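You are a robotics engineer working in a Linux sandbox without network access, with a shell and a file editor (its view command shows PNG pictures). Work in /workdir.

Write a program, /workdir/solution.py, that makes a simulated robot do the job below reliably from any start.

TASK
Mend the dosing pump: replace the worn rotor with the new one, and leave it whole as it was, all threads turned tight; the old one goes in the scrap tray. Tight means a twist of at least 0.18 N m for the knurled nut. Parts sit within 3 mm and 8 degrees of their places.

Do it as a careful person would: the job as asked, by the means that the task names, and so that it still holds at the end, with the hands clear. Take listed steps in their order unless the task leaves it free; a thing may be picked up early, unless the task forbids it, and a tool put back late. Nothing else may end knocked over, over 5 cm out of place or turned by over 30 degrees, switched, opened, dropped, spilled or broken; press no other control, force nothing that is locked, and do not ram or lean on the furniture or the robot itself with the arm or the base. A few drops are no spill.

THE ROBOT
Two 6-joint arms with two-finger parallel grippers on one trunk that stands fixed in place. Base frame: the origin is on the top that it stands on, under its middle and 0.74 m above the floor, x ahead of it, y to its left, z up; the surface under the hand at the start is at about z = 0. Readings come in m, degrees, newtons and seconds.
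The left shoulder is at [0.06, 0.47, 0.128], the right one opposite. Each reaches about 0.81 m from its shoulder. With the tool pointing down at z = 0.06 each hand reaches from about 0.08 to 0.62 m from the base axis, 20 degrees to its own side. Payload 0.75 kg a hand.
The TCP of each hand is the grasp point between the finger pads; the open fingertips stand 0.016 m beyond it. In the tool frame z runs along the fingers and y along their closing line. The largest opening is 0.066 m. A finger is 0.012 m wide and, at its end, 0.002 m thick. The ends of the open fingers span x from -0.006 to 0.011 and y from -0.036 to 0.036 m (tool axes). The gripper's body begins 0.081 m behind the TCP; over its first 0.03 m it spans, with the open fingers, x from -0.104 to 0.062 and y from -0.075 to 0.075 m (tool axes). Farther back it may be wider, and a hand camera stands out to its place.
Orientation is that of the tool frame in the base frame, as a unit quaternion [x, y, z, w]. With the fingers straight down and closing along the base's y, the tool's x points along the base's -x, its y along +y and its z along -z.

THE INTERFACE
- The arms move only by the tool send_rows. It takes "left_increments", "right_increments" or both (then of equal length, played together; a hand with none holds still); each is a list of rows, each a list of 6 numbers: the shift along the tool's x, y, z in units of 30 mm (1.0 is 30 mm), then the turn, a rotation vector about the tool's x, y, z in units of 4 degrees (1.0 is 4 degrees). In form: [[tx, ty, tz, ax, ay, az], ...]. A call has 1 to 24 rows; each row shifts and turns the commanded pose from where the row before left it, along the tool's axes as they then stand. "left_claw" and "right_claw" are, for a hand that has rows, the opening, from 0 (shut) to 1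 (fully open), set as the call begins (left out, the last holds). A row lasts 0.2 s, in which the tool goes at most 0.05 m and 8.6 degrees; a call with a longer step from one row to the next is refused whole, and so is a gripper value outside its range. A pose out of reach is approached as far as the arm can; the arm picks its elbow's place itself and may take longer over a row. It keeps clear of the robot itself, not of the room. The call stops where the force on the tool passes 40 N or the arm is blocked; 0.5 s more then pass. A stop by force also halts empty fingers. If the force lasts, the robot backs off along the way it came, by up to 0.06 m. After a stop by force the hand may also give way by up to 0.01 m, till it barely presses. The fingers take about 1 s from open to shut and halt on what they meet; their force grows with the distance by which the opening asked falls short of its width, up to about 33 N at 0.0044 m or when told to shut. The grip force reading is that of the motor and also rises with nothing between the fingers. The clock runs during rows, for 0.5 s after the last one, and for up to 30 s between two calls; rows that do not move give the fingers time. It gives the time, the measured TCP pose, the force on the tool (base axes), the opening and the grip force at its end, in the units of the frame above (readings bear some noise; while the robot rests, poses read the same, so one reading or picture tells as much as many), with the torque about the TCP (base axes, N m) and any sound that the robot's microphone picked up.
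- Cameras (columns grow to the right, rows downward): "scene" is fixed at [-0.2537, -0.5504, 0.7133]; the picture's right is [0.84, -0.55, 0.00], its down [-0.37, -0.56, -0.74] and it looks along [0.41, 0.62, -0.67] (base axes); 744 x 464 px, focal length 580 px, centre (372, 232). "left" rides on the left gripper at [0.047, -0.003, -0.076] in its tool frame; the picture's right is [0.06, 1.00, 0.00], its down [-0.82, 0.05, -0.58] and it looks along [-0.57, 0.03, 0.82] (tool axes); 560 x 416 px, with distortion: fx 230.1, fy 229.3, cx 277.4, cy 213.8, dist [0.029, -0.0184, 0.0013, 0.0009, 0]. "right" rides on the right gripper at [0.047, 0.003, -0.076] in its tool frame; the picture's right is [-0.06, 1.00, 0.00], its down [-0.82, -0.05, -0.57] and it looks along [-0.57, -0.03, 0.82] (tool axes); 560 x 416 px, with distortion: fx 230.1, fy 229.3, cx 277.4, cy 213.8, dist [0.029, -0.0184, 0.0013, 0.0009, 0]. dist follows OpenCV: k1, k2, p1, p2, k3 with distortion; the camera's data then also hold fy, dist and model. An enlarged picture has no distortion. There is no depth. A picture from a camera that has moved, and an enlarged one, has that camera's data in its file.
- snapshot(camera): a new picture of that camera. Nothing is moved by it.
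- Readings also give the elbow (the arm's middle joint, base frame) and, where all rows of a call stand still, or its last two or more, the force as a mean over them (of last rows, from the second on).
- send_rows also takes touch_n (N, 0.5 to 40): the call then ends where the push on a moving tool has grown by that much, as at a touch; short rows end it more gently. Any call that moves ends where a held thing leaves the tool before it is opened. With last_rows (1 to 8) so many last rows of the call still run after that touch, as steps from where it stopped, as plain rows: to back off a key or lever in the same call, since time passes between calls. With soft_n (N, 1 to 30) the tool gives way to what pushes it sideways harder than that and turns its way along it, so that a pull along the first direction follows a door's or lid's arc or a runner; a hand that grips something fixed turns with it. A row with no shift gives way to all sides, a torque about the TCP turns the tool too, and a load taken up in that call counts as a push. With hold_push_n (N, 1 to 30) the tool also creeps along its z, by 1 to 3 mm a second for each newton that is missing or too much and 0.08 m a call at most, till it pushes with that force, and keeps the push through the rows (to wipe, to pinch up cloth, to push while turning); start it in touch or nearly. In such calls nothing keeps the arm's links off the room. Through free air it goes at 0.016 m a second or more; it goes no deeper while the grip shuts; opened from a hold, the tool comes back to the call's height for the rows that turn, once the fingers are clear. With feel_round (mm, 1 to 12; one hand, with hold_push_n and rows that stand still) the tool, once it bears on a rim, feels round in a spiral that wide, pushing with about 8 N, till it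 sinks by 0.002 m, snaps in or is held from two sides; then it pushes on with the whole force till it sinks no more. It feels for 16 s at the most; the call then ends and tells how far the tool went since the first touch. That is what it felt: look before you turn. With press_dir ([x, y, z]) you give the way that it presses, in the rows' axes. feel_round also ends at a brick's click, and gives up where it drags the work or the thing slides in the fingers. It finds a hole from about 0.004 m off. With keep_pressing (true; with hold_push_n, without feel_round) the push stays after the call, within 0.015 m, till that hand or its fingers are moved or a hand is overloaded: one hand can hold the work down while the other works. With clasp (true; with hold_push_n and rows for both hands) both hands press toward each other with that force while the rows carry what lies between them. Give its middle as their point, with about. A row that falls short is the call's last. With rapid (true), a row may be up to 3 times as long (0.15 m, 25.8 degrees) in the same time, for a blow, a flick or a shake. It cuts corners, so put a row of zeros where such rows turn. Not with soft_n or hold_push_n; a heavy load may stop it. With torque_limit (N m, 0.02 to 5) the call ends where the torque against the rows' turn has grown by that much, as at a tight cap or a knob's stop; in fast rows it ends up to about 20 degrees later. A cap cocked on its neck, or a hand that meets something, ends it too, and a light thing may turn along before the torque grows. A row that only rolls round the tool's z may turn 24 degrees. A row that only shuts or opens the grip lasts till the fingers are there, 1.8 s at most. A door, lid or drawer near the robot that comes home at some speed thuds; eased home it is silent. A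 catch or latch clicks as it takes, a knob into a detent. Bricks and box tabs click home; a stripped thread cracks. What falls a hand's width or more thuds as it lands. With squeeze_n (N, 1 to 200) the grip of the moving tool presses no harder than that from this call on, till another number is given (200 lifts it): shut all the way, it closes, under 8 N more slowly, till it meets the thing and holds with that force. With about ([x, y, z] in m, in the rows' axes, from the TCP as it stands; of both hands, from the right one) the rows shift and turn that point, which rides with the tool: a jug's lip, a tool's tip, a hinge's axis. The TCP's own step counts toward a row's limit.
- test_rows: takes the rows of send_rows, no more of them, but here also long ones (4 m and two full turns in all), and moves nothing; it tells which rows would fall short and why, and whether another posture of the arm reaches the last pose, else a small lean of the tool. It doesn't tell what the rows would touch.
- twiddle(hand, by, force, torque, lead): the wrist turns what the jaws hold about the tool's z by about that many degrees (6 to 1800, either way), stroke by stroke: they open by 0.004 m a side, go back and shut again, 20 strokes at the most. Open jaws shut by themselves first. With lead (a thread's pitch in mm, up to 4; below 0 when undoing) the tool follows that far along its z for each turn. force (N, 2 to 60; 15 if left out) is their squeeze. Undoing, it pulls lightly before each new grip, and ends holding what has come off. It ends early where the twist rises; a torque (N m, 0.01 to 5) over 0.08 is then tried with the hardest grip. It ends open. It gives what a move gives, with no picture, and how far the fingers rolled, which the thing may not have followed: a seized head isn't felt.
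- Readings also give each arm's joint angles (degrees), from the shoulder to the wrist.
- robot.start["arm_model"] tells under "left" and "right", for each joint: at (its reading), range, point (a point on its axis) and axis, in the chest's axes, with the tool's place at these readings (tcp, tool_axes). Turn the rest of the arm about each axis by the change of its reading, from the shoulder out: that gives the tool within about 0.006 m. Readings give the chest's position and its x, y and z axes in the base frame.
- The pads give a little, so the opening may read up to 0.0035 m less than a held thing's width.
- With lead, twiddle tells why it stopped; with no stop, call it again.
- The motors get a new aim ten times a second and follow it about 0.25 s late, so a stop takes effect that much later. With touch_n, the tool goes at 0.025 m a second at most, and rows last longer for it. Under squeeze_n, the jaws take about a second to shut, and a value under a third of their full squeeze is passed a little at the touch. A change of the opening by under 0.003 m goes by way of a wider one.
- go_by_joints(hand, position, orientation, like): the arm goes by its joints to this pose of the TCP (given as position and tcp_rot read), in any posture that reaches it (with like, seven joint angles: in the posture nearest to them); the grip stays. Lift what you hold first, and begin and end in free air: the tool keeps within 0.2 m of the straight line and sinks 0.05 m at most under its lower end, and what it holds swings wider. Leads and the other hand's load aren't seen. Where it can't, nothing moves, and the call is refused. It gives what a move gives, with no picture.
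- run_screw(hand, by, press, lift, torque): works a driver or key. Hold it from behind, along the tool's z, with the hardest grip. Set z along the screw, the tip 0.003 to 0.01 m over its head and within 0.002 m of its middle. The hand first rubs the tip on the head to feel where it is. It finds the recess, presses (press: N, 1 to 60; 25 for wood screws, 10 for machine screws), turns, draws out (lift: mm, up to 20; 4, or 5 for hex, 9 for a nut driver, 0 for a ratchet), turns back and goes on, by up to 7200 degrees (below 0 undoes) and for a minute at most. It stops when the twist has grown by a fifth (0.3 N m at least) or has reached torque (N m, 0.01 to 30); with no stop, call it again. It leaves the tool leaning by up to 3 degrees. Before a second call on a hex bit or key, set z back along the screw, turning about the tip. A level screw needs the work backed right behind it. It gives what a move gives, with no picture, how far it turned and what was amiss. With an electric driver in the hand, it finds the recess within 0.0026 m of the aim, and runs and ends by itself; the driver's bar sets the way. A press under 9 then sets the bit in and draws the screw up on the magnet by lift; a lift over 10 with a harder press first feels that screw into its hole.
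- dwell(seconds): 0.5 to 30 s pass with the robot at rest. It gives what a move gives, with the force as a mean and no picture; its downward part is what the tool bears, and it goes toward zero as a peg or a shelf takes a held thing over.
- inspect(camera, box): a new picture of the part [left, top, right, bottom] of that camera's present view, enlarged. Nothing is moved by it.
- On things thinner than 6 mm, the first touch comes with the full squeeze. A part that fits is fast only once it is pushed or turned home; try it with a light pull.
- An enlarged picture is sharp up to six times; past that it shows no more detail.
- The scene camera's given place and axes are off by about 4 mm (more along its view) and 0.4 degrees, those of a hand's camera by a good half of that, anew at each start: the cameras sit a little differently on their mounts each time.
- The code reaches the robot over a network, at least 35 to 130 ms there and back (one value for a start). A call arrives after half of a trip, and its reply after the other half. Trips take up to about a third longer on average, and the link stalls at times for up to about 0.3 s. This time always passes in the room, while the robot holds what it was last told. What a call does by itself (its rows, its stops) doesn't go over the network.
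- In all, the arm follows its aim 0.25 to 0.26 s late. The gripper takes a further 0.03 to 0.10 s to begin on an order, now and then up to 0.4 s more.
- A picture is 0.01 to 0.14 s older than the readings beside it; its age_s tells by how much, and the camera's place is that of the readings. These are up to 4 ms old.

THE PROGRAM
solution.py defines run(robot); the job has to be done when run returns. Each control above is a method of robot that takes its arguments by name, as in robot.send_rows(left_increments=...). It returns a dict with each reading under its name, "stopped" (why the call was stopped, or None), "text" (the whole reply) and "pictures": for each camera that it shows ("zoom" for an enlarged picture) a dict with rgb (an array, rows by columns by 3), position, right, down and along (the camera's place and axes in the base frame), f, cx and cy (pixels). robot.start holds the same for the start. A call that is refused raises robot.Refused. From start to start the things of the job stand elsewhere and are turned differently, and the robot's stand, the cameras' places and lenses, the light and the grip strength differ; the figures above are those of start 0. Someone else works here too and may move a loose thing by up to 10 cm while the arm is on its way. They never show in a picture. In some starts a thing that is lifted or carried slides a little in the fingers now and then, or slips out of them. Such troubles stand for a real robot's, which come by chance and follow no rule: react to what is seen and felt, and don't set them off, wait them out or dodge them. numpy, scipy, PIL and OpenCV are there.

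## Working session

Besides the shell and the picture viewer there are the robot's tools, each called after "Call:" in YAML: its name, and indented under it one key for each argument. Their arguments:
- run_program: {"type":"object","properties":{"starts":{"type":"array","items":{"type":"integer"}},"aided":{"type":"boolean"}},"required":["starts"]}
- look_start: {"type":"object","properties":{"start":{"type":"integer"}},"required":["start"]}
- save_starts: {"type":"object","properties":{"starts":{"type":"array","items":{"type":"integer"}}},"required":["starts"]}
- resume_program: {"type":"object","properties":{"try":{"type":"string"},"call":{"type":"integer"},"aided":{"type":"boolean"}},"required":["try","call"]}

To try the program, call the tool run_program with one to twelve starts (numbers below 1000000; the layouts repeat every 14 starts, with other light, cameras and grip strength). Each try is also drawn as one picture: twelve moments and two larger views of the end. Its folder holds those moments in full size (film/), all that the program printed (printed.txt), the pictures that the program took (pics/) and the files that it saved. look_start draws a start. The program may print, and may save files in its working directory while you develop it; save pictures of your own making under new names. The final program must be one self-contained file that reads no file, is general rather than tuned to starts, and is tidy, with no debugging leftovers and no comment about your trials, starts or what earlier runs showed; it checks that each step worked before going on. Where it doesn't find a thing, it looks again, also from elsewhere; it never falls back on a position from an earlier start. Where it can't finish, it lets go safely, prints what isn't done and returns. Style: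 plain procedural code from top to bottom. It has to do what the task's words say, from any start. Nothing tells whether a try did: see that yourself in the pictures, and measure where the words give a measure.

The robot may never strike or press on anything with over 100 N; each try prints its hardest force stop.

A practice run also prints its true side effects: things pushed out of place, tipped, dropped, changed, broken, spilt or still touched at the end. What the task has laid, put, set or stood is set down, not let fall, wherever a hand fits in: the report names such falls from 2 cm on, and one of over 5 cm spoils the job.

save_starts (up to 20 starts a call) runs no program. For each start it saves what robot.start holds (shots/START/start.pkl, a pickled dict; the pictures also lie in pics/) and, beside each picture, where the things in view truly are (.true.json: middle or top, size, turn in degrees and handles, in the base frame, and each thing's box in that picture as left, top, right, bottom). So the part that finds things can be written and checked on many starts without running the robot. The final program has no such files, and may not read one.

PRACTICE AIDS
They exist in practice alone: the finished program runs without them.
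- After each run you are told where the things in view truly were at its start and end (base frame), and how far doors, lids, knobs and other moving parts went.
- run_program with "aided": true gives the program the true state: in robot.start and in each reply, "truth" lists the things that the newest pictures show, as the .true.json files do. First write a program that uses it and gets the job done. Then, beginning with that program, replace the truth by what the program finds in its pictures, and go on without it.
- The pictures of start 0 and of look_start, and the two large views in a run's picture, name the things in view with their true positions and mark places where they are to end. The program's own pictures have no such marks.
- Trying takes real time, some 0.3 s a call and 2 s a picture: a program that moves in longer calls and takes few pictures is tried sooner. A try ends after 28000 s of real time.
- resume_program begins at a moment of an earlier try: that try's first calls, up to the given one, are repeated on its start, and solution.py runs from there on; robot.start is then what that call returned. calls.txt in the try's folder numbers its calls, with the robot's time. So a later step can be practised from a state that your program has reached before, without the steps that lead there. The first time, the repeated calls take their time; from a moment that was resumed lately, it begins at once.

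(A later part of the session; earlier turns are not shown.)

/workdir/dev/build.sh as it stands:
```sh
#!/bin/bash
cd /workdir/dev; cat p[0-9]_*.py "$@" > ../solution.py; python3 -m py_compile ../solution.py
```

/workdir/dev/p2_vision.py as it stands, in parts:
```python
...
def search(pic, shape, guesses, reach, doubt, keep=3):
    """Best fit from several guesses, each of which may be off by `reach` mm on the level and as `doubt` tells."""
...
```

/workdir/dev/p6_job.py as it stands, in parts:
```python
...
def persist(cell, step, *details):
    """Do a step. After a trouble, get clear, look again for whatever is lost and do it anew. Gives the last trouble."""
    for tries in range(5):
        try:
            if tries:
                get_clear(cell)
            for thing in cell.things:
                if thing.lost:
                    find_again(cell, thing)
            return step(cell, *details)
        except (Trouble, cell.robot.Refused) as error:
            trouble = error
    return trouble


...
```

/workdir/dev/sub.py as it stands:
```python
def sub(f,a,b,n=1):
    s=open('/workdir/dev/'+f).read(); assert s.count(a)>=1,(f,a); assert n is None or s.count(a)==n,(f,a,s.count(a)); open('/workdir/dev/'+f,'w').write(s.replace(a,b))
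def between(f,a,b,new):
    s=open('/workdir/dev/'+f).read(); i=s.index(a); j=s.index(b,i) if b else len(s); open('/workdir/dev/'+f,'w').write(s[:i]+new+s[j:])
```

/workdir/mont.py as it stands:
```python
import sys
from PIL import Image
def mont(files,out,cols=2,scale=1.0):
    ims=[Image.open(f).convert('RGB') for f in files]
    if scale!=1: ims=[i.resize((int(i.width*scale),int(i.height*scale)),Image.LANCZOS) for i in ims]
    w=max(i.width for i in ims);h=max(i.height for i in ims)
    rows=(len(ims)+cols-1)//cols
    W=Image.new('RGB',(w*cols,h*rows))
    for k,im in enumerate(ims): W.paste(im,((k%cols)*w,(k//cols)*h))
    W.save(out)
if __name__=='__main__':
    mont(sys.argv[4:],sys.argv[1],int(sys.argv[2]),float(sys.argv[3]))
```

```bash
cd /workdir; python3 - <<'E'
import glob,re,numpy as np
rows=[]
for f in sorted(glob.glob('runs/044*/log.txt')+glob.glob('runs/03[1-8]*/log.txt')):
    L=open(f).read().split('\n')
    for i,l in enumerate(L):
        m=re.search(r'< find True \[([-\d.]+) ([-\d.]+) ([-\d.]+) y\S+ t([\d.]+)',l)
        if not m: continue
        for k in range(i,max(i-40,0),-1):
            s=re.search(r'see nut ([\d.]+)/([\d.]+) \['+re.escape(m[1])+' '+re.escape(m[2])+r' .*off\[([^\]]+)\]\s*\S+(.*)',L[k])
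            if s:
                rows.append((float(s[1]),float(s[2]),round(np.linalg.norm(np.array(s[3].split(),float)[:2])),float(m[4]),s[4].replace(' TRUE TILT ','T'),f[5:-8].replace('start',''))); break
for r in sorted(rows):
    if r[3]>30 or r[4] or r[0]<0.6: print(*r,end=' | ')
print(); print('standing',sorted(r[0] for r in rows if not (r[3]>30 or r[4]))[:12],len(rows))
E
```

```text
0.43 0.58 102 89.6 T73 044_702 | 0.44 0.84 14 71.9 T73 044_702 | 0.45 0.9 64 87.9  034_167 | 0.47 1.0 2 75.1 T90 035_168 | 0.47 1.0 2 89.9 T90 044_717 | 0.49 0.91 20 87.7  034_167 | 0.49 1.0 5 88.7 T90 044_721 | 0.5 0.65 18 89.8 T74 044_716 | 0.5 1.0 4 74.1 T73 044_720 | 0.51 0.91 21 75.2 T73 044_716 | 0.52 0.77 4 89.7 T90 038_206 | 0.52 1.0 15 89.4 T90 044_711 | 0.52 1.0 102 62.2  034_167 | 0.53 1.0 5 74.7 T74 044_724 | 0.53 1.0 6 73.1 T73 031_11 | 0.54 1.0 3 73.9 T74 044_704 | 0.55 1.0 1 89.7 T90 044_702 | 0.55 1.0 2 71.8 T73 044_710 | 0.55 1.0 17 89.8 T90 044_711 | 0.55 1.0 102 62.7  034_167 | 0.56 1.0 1 74.5 T74 044_710 | 0.57 1.0 19 66.9 T90 044_721 | 0.58 1.0 3 74.2 T73 036_189 | 0.59 1.0 4 0.0  036_187 | 0.63 1.0 3 73.8 T74 044_724 | 0.66 1.0 2 73.6 T73 044_725 | 0.66 1.0 3 75.6 T73 044_702 | 0.67 1.0 3 72.9 T73 044_725 | 0.67 1.0 6 88.6 T90 044_721 | 0.68 1.0 2 73.1 T73 044_711 | 0.69 1.0 3 73.6 T73 044_716 | 0.69 1.0 3 88.5 T90 044_704 | 0.69 1.0 4 0.1 T180 033_146 | 0.69 1.0 6 89.5 T90 044_718 | 0.7 1.0 1 73.6 T74 034_154 | 0.7 1.0 1 87.9 T90 044_716 | 0.71 1.0 4 0.2 T180 032_8 | 0.71 1.0 4 73.5 T74 034_159 | 0.72 1.0 4 72.4 T72 044_718 | 0.73 1.0 2 74.8 T73 033_146 | 0.75 0.81 3 73.9 T74 044_703 | 0.77 1.0 2 89.4 T90 044_703 | 0.79 1.0 4 73.5 T74 044_717 | 0.79 1.0 6 0.2 T180 034_155 | 
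standing [0.59, 0.66, 0.68, 0.69, 0.69, 0.74, 0.75, 0.77, 0.77, 0.78, 0.78, 0.78] 68
```

```bash
cd /workdir/dev; python3 - <<'E'
from sub import sub
sub('p6_job.py','for tries in range(5):','for tries in range(8):')
E
./build.sh; cp ../solution.py final_c.py; diff final_b.py final_c.py; awk 'length>120' ../solution.py | wc -l; grep -c "truth\|DEV\|pickle" ../solution.py; md5sum ../solution.py; ls ../runs | grep -c "start7\(2[7-9]\|[3-9]\)[0-9]*$"
```

```text
252c252
< def leaning_grips(height, leans, opening, width):
---
> def leaning_grips(height, leans, opening, width, rank=3):
255c255
<                    open=opening, width=width, rank=3, lean=lean) for lean in leans for side in (-1, 1)]
---
>                    open=opening, width=width, rank=rank, lean=lean) for lean in leans for side in (-1, 1)]
300,301c300,302
<     grips = [upright_grip(28, 0, 40, 25), *leaning_grips(26, (35, 55, 75), 42, 25),
<              *leaning_grips(8, (125, 140, 180), 38, 13), *endwise_grips(31.5, 73), *endwise_grips(31.5, 90)]
---
>     grips = [upright_grip(28, 0, 40, 25), *leaning_grips(26, (35, 55, 75, 95), 42, 25),
>              *leaning_grips(8, (125, 140, 180), 38, 13), *leaning_grips(8, (70, 95), 30, 13, 5),
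>              *endwise_grips(31.5, 73), *endwise_grips(31.5, 90)]
1119c1120
<     return spare * (1 - turn / 1000)
---
>     return spare * (1 - turn / 1000 - abs(tool[2, 1]))
1126c1127,1128
<     alike = [pose @ at(yaw=yaw) for yaw in range(0, 360, part.symmetry)]
---
>     step = 10 if part.round and abs(pose[2, 2]) < 0.5 else part.symmetry  # a lying nut rolls to suit the fingers
>     alike = [pose @ at(yaw=yaw) for yaw in range(0, 360, step)]
1143d1144
<             cost = 5 * grip.rank - min(spare, 10) + gap(hand.foot, pose) / 50 + tilt_of(pose @ grip.pose @ DOWN) / 10
1144a1146,1147
>                 strain = gap(hand.foot, pose) / 50 + tilt_of(pose @ grip.pose @ DOWN) / 10
>                 cost = 5 * grip.rank + strain - min(spare, 10) - 3 * min(spare, 5)
1543c1546
<     for tries in range(5):
---
>     for tries in range(8):
0
0
8aa88e56418b7b62a5355fbd3a459f98  ../solution.py
0
```

Call:
run_program:
  starts: [727,728,729,730,731,732,733,734,735,736,738,740]

```text
start 727: the program ran to its end; ended at 859 s after 511 calls; force stops 0; side effects: none; picture: runs/045_start727/film.png
truly, at the start (base frame, m): dosing pump middle [0.13, 0.016, 0.05], turned -86.0 degrees; new rotor middle [0.084, 0.215, 0.02], turned -177.0 degrees; pump cover middle [0.13, 0.016, 0.094], turned -86.0 degrees; knurled nut middle [0.126, 0.062, 0.104], turned -86.0 degrees; knurled nut middle [0.133, -0.03, 0.104], turned -86.0 degrees; worn rotor middle [0.13, 0.016, 0.082], turned -86.0 degrees; scrap tray top [0.163, -0.269, 0.004], turned -92.0 degrees; dosing pump leaflet middle [0.376, -0.095, 0.133], turned -91.0 degrees; scrap tray middle [0.163, -0.269, 0.015], turned -92.0 degrees; spares tray middle [0.148, 0.277, 0.007], turned -84.0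 degrees
truly, at the end (base frame, m): dosing pump middle [0.128, 0.016, 0.05], turned -84.0 degrees; new rotor middle [0.128, 0.016, 0.082], turned -85.0 degrees; pump cover middle [0.128, 0.016, 0.094], turned -84.0 degrees; knurled nut middle [0.123, 0.062, 0.104], turned -143.0 degrees; knurled nut middle [0.132, -0.03, 0.104], turned -147.0 degrees; worn rotor middle [0.162, -0.263, 0.02], turned -91.0 degrees; scrap tray top [0.163, -0.269, 0.004], turned -92.0 degrees; scrap tray middle [0.163, -0.269, 0.015], turned -92.0 degrees; spares tray middle [0.148, 0.277, 0.007], turned -84.0 degrees; dosing pump leaflet middle [0.376, -0.095, 0.133], turned -91.0 degrees

start 728: the program ran to its end; ended at 906 s after 537 calls; force stops 0; side effects: none; picture: runs/045_start728/film.png
truly, at the start (base frame, m): dosing pump middle [0.133, 0.001, 0.05], turned -91.0 degrees; new rotor middle [0.183, 0.191, 0.02], turned -15.0 degrees; pump cover middle [0.133, 0.001, 0.094], turned -91.0 degrees; knurled nut middle [0.134, 0.047, 0.104], turned -91.0 degrees; knurled nut middle [0.133, -0.045, 0.104], turned -91.0 degrees; worn rotor middle [0.133, 0.001, 0.082], turned -91.0 degrees; scrap tray top [0.11, -0.239, 0.004], turned -113.0 degrees; dosing pump leaflet middle [0.373, -0.095, 0.133], turned -93.0 degrees; scrap tray middle [0.11, -0.239, 0.015], turned -113.0 degrees; spares tray middle [0.123, 0.287, 0.007], turned -98.0 degrees
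truly, at the end (base frame, m): dosing pump middle [0.132, 0.003, 0.05], turned -90.0 degrees; new rotor middle [0.133, 0.002, 0.082], turned -91.0 degrees; pump cover middle [0.132, 0.002, 0.094], turned -90.0 degrees; knurled nut middle [0.132, 0.049, 0.104], turned -137.0 degrees; knurled nut middle [0.133, -0.043, 0.104], turned -133.0 degrees; worn rotor middle [0.11, -0.239, 0.02], turned -113.0 degrees; scrap tray top [0.11, -0.239, 0.004], turned -113.0 degrees; spares tray middle [0.123, 0.287, 0.007], turned -98.0 degrees

start 729: the program ran to its end; ended at 878 s after 543 calls; force stops 0; side effects: none; picture: runs/045_start729/film.png
truly, at the start (base frame, m): dosing pump middle [0.16, 0.123, 0.05], turned -86.0 degrees; new rotor middle [0.063, 0.103, 0.016], turned -84.0 degrees; pump cover middle [0.16, 0.123, 0.094], turned -86.0 degrees; knurled nut middle [0.157, 0.169, 0.104], turned -86.0 degrees; knurled nut middle [0.164, 0.077, 0.104], turned -86.0 degrees; worn rotor middle [0.16, 0.123, 0.082], turned -86.0 degrees; scrap tray top [0.147, -0.176, 0.004], turned -104.0 degrees; spares tray middle [0.25, 0.378, 0.007], turned -67.0 degrees; dosing pump leaflet middle [0.364, -0.024, 0.133], turned -89.0 degrees; scrap tray middle [0.147, -0.176, 0.015], turned -104.0 degrees
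truly, at the end (base frame, m): dosing pump middle [0.16, 0.124, 0.05], turned -86.0 degrees; new rotor middle [0.159, 0.124, 0.082], turned -87.0 degrees; pump cover middle [0.161, 0.123, 0.094], turned -86.0 degrees; knurled nut middle [0.156, 0.169, 0.104], turned -133.0 degrees; knurled nut middle [0.163, 0.078, 0.104], turned -130.0 degrees; worn rotor middle [0.146, -0.178, 0.02], turned 76.0 degrees; scrap tray top [0.147, -0.176, 0.004], turned -104.0 degrees; spares tray middle [0.25, 0.378, 0.007], turned -67.0 degrees; scrap tray middle [0.147, -0.176, 0.015], turned -104.0 degrees

start 730: the program ran to its end; ended at 834 s after 501 calls; force stops 0; side effects: none; picture: runs/045_start730/film.png
truly, at the start (base frame, m): dosing pump middle [0.155, 0.002, 0.05], turned -87.0 degrees; new rotor middle [0.13, 0.276, 0.02], turned -150.0 degrees; pump cover middle [0.155, 0.002, 0.094], turned -87.0 degrees; knurled nut middle [0.153, 0.048, 0.104], turned -87.0 degrees; knurled nut middle [0.158, -0.044, 0.104], turned -87.0 degrees; worn rotor middle [0.155, 0.002, 0.082], turned -87.0 degrees; scrap tray top [0.163, -0.217, 0.004], turned -108.0 degrees; dosing pump leaflet middle [0.394, -0.037, 0.133], turned -91.0 degrees; scrap tray middle [0.163, -0.217, 0.015], turned -108.0 degrees; spares tray middle [0.109, 0.272, 0.007], turned -99.0 degrees
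truly, at the end (base frame, m): dosing pump middle [0.155, 0.003, 0.05], turned -87.0 degrees; new rotor middle [0.156, 0.003, 0.082], turned -87.0 degrees; pump cover middle [0.156, 0.004, 0.094], turned -87.0 degrees; knurled nut middle [0.153, 0.049, 0.104], turned 175.0 degrees; knurled nut middle [0.158, -0.042, 0.104], turned -149.0 degrees; worn rotor middle [0.163, -0.214, 0.02], turned -107.0 degrees; scrap tray top [0.163, -0.217, 0.004], turned -108.0 degrees; scrap tray middle [0.163, -0.217, 0.015], turned -108.0 degrees; spares tray middle [0.109, 0.272, 0.007], turned -99.0 degrees

start 731: the program ran to its end; ended at 824 s after 505 calls; force stops 0; side effects: none; picture: runs/045_start731/film.png
truly, at the start (base frame, m): dosing pump middle [0.162, 0.021, 0.05], turned 76.0 degrees; new rotor middle [0.141, -0.222, 0.02], turned 77.0 degrees; pump cover middle [0.162, 0.021, 0.094], turned 76.0 degrees; knurled nut middle [0.151, -0.023, 0.104], turned 76.0 degrees; knurled nut middle [0.174, 0.066, 0.104], turned 76.0 degrees; worn rotor middle [0.162, 0.021, 0.082], turned 76.0 degrees; scrap tray top [0.081, 0.266, 0.004], turned 100.0 degrees; scrap tray middle [0.081, 0.266, 0.015], turned 100.0 degrees; spares tray middle [0.088, -0.266, 0.007], turned 104.0 degrees
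truly, at the end (base frame, m): dosing pump middle [0.162, 0.023, 0.05], turned 74.0 degrees; new rotor middle [0.162, 0.023, 0.082], turned 74.0 degrees; pump cover middle [0.162, 0.023, 0.094], turned 74.0 degrees; knurled nut middle [0.149, -0.021, 0.104], turned 34.0 degrees; knurled nut middle [0.174, 0.068, 0.104], turned 31.0 degrees; worn rotor middle [0.084, 0.269, 0.02], turned 99.0 degrees; scrap tray top [0.081, 0.266, 0.004], turned 100.0 degrees; spares tray middle [0.088, -0.266, 0.007], turned 104.0 degrees; scrap tray middle [0.081, 0.266, 0.015], turned 100.0 degrees

start 732: the program ran to its end; ended at 875 s after 528 calls; force stops 0; side effects: none; picture: runs/045_start732/film.png
truly, at the start (base frame, m): dosing pump middle [0.165, -0.005, 0.05], turned -91.0 degrees; new rotor middle [0.183, 0.172, 0.02], turned 94.0 degrees; pump cover middle [0.165, -0.005, 0.094], turned -91.0 degrees; knurled nut middle [0.166, 0.041, 0.104], turned -91.0 degrees; knurled nut middle [0.165, -0.051, 0.104], turned -91.0 degrees; worn rotor middle [0.165, -0.005, 0.082], turned -91.0 degrees; scrap tray top [0.154, -0.222, 0.004], turned -89.0 degrees; dosing pump leaflet middle [0.408, -0.062, 0.133], turned -96.0 degrees; scrap tray middle [0.154, -0.222, 0.015], turned -89.0 degrees; spares tray middle [0.156, 0.247, 0.007], turned -96.0 degrees
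truly, at the end (base frame, m): dosing pump middle [0.164, -0.008, 0.05], turned -92.0 degrees; new rotor middle [0.164, -0.008, 0.082], turned 87.0 degrees; pump cover middle [0.163, -0.007, 0.094], turned -92.0 degrees; knurled nut middle [0.166, 0.038, 0.104], turned 106.0 degrees; knurled nut middle [0.163, -0.054, 0.104], turned -145.0 degrees; worn rotor middle [0.146, -0.229, 0.02], turned -88.0 degrees; scrap tray top [0.154, -0.222, 0.004], turned -89.0 degrees; spares tray middle [0.155, 0.247, 0.007], turned -96.0 degrees; scrap tray middle [0.154, -0.222, 0.015], turned -89.0 degrees

start 733: the program ran to its end; ended at 868 s after 497 calls; force stops 0; side effects: none; picture: runs/045_start733/film.png
truly, at the start (base frame, m): dosing pump middle [0.153, 0.001, 0.05], turned -72.0 degrees; new rotor middle [0.147, 0.226, 0.02], turned -155.0 degrees; pump cover middle [0.153, 0.001, 0.094], turned -72.0 degrees; knurled nut middle [0.139, 0.045, 0.104], turned -72.0 degrees; knurled nut middle [0.168, -0.043, 0.104], turned -72.0 degrees; worn rotor middle [0.153, 0.001, 0.082], turned -72.0 degrees; scrap tray top [0.128, -0.257, 0.004], turned -79.0 degrees; dosing pump leaflet middle [0.39, -0.09, 0.133], turned -78.0 degrees; scrap tray middle [0.128, -0.257, 0.015], turned -79.0 degrees; spares tray middle [0.081, 0.257, 0.007], turned -93.0 degrees
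truly, at the end (base frame, m): dosing pump middle [0.152, 0.002, 0.05], turned -73.0 degrees; new rotor middle [0.152, 0.002, 0.082], turned 106.0 degrees; pump cover middle [0.151, 0.001, 0.094], turned -73.0 degrees; knurled nut middle [0.138, 0.046, 0.104], turned -121.0 degrees; knurled nut middle [0.165, -0.042, 0.104], turned -130.0 degrees; worn rotor middle [0.127, -0.254, 0.02], turned -168.0 degrees; scrap tray top [0.128, -0.257, 0.004], turned -79.0 degrees; spares tray middle [0.081, 0.257, 0.007], turned -93.0 degrees

start 734: the program ran to its end; ended at 826 s after 525 calls; force stops 0; side effects: none; picture: runs/045_start734/film.png
truly, at the start (base frame, m): dosing pump middle [0.118, -0.117, 0.05], turned -92.0 degrees; new rotor middle [0.139, 0.131, 0.02], turned 121.0 degrees; pump cover middle [0.118, -0.117, 0.094], turned -92.0 degrees; knurled nut middle [0.12, -0.071, 0.104], turned -92.0 degrees; knurled nut middle [0.117, -0.163, 0.104], turned -92.0 degrees; worn rotor middle [0.118, -0.117, 0.082], turned -92.0 degrees; scrap tray top [0.243, -0.354, 0.004], turned -118.0 degrees; scrap tray middle [0.243, -0.354, 0.015], turned -118.0 degrees
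truly, at the end (base frame, m): dosing pump middle [0.118, -0.12, 0.05], turned -93.0 degrees; new rotor middle [0.118, -0.12, 0.082], turned -94.0 degrees; pump cover middle [0.119, -0.119, 0.094], turned -93.0 degrees; knurled nut middle [0.12, -0.074, 0.104], turned -139.0 degrees; knurled nut middle [0.116, -0.166, 0.104], turned -137.0 degrees; worn rotor middle [0.234, -0.348, 0.02], turned -117.0 degrees; scrap tray top [0.243, -0.354, 0.004], turned -118.0 degrees; scrap tray middle [0.243, -0.354, 0.015], turned -118.0 degrees

start 735: the program ran to its end; ended at 870 s after 512 calls; force stops 0; side effects: none; picture: runs/045_start735/film.png
truly, at the start (base frame, m): dosing pump middle [0.15, 0.032, 0.05], turned -80.0 degrees; new rotor middle [0.178, 0.308, 0.02], turned -164.0 degrees; pump cover middle [0.15, 0.032, 0.094], turned -80.0 degrees; knurled nut middle [0.141, 0.077, 0.104], turned -80.0 degrees; knurled nut middle [0.158, -0.014, 0.104], turned -80.0 degrees; worn rotor middle [0.15, 0.032, 0.082], turned -80.0 degrees; scrap tray top [0.18, -0.251, 0.004], turned -97.0 degrees; dosing pump leaflet middle [0.404, -0.022, 0.133], turned -83.0 degrees; spares tray middle [0.148, 0.256, 0.007], turned -83.0 degrees; scrap tray middle [0.18, -0.251, 0.015], turned -97.0 degrees
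truly, at the end (base frame, m): dosing pump middle [0.153, 0.034, 0.05], turned -78.0 degrees; new rotor middle [0.153, 0.033, 0.082], turned 102.0 degrees; pump cover middle [0.152, 0.033, 0.094], turned -78.0 degrees; knurled nut middle [0.143, 0.079, 0.104], turned -127.0 degrees; knurled nut middle [0.163, -0.011, 0.104], turned -139.0 degrees; worn rotor middle [0.182, -0.252, 0.02], turned -97.0 degrees; scrap tray top [0.18, -0.251, 0.004], turned -97.0 degrees; scrap tray middle [0.18, -0.251, 0.015], turned -97.0 degrees; spares tray middle [0.148, 0.256, 0.007], turned -83.0 degrees

start 736: the program ran to its end; ended at 836 s after 511 calls; force stops 0; side effects: none; picture: runs/045_start736/film.png
truly, at the start (base frame, m): dosing pump middle [0.163, -0.018, 0.05], turned -114.0 degrees; new rotor middle [0.174, 0.333, 0.02], turned 113.0 degrees; pump cover middle [0.163, -0.018, 0.094], turned -114.0 degrees; knurled nut middle [0.182, 0.024, 0.104], turned -114.0 degrees; knurled nut middle [0.144, -0.06, 0.104], turned -114.0 degrees; worn rotor middle [0.163, -0.018, 0.082], turned -114.0 degrees; scrap tray top [0.076, -0.226, 0.004], turned -82.0 degrees; dosing pump leaflet middle [0.411, 0.052, 0.133], turned -94.0 degrees; spares tray middle [0.144, 0.253, 0.007], turned -69.0 degrees; scrap tray middle [0.076, -0.226, 0.015], turned -82.0 degrees
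truly, at the end (base frame, m): dosing pump middle [0.167, -0.016, 0.05], turned -115.0 degrees; new rotor middle [0.167, -0.016, 0.082], turned 65.0 degrees; pump cover middle [0.168, -0.015, 0.094], turned -116.0 degrees; knurled nut middle [0.187, 0.025, 0.104], turned -177.0 degrees; knurled nut middle [0.148, -0.058, 0.104], turned -157.0 degrees; worn rotor middle [0.076, -0.229, 0.02], turned -83.0 degrees; scrap tray top [0.076, -0.226, 0.004], turned -82.0 degrees; spares tray middle [0.144, 0.253, 0.007], turned -69.0 degrees; scrap tray middle [0.076, -0.226, 0.015], turned -82.0 degrees

start 738: the program ran to its end; ended at 883 s after 544 calls; force stops 0; side effects: none; picture: runs/045_start738/film.png
truly, at the start (base frame, m): dosing pump middle [0.157, 0.036, 0.05], turned 79.0 degrees; new rotor middle [0.038, -0.274, 0.02], turned 145.0 degrees; pump cover middle [0.157, 0.036, 0.094], turned 79.0 degrees; knurled nut middle [0.148, -0.009, 0.104], turned 79.0 degrees; knurled nut middle [0.166, 0.081, 0.104], turned 79.0 degrees; worn rotor middle [0.157, 0.036, 0.082], turned 79.0 degrees; scrap tray top [0.064, 0.274, 0.004], turned 97.0 degrees; scrap tray middle [0.064, 0.274, 0.015], turned 97.0 degrees; spares tray middle [0.103, -0.258, 0.007], turned 111.0 degrees
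truly, at the end (base frame, m): dosing pump middle [0.156, 0.035, 0.05], turned 79.0 degrees; new rotor middle [0.156, 0.036, 0.082], turned 80.0 degrees; pump cover middle [0.157, 0.035, 0.094], turned 79.0 degrees; knurled nut middle [0.147, -0.01, 0.104], turned 30.0 degrees; knurled nut middle [0.165, 0.08, 0.104], turned 19.0 degrees; worn rotor middle [0.062, 0.278, 0.02], turned 96.0 degrees; scrap tray top [0.064, 0.274, 0.004], turned 97.0 degrees; spares tray middle [0.103, -0.258, 0.007], turned 111.0 degrees

start 740: the program ran to its end; ended at 844 s after 500 calls; force stops 0; side effects: none; picture: runs/045_start740/film.png
truly, at the start (base frame, m): dosing pump middle [0.12, 0.039, 0.05], turned 91.0 degrees; new rotor middle [0.122, -0.251, 0.02], turned 137.0 degrees; pump cover middle [0.12, 0.039, 0.094], turned 91.0 degrees; knurled nut middle [0.12, -0.007, 0.104], turned 91.0 degrees; knurled nut middle [0.119, 0.085, 0.104], turned 91.0 degrees; worn rotor middle [0.12, 0.039, 0.082], turned 91.0 degrees; scrap tray middle [0.12, 0.231, 0.015], turned 90.0 degrees; spares tray middle [0.129, -0.247, 0.007], turned 71.0 degrees
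truly, at the end (base frame, m): dosing pump middle [0.121, 0.038, 0.05], turned 91.0 degrees; new rotor middle [0.121, 0.038, 0.082], turned 92.0 degrees; pump cover middle [0.122, 0.037, 0.094], turned 91.0 degrees; knurled nut middle [0.122, -0.008, 0.104], turned 32.0 degrees; knurled nut middle [0.12, 0.084, 0.104], turned 47.0 degrees; worn rotor middle [0.121, 0.238, 0.02], turned 89.0 degrees; scrap tray top [0.12, 0.231, 0.004], turned 90.0 degrees; spares tray middle [0.129, -0.247, 0.007], turned 71.0 degrees; scrap tray middle [0.12, 0.231, 0.015], turned 90.0 degrees
```

```bash
cd /workdir; md5sum solution.py dev/final_c.py runs/045_start727/solution.py; cat runs/045_start*/printed.txt | wc -c; python3 mont.py /tmp/m2.png 3 0.65 $(for d in runs/045_start*; do ls $d/film/11_*.png; done)
```

```text
8aa88e56418b7b62a5355fbd3a459f98  solution.py
8aa88e56418b7b62a5355fbd3a459f98  dev/final_c.py
8aa88e56418b7b62a5355fbd3a459f98  runs/045_start727/solution.py
0
```

View /tmp/m2.png

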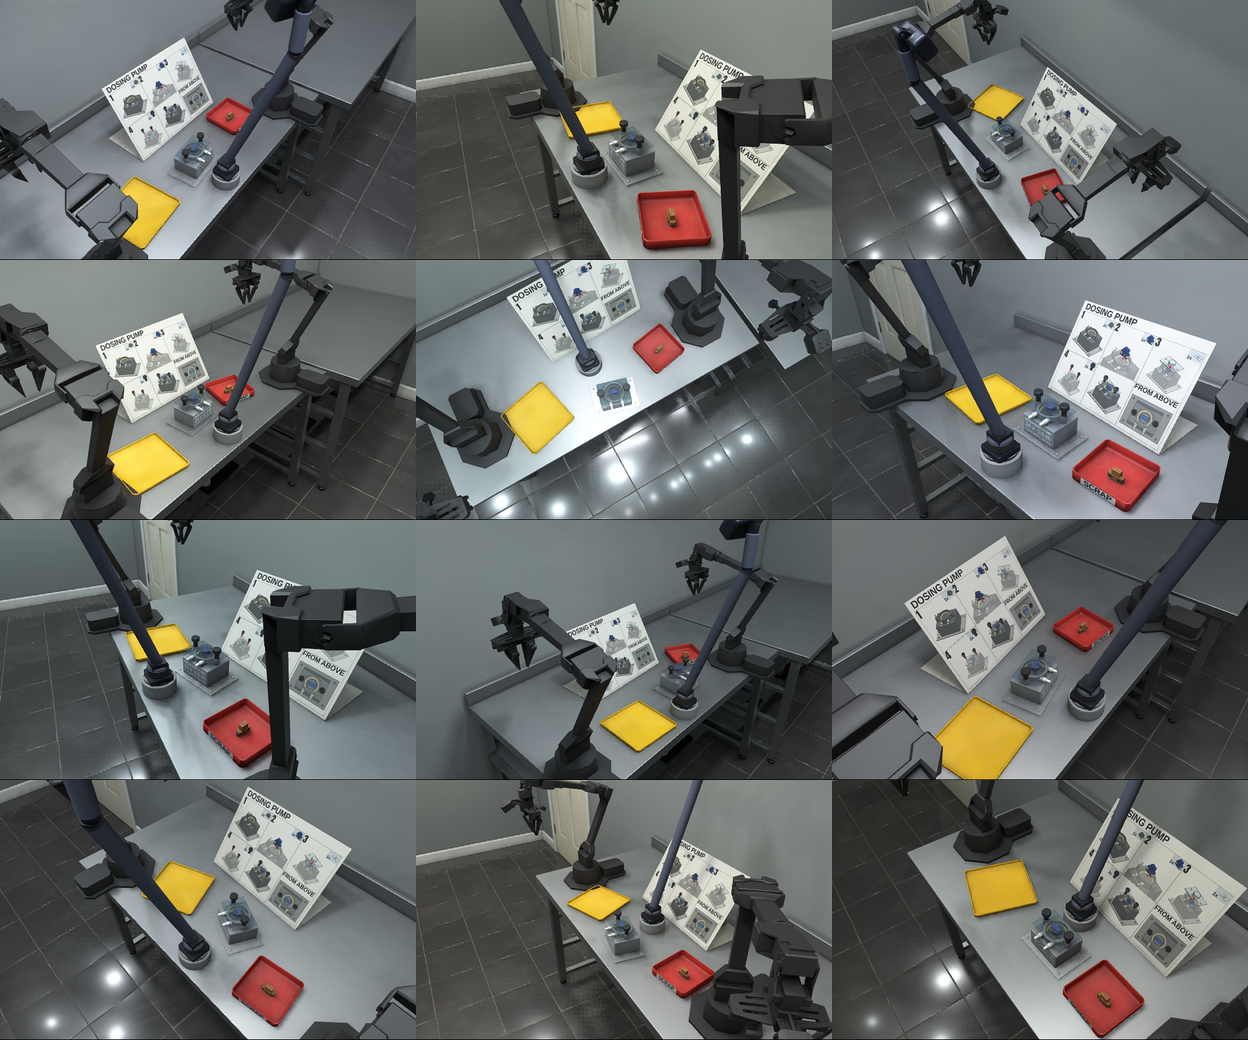

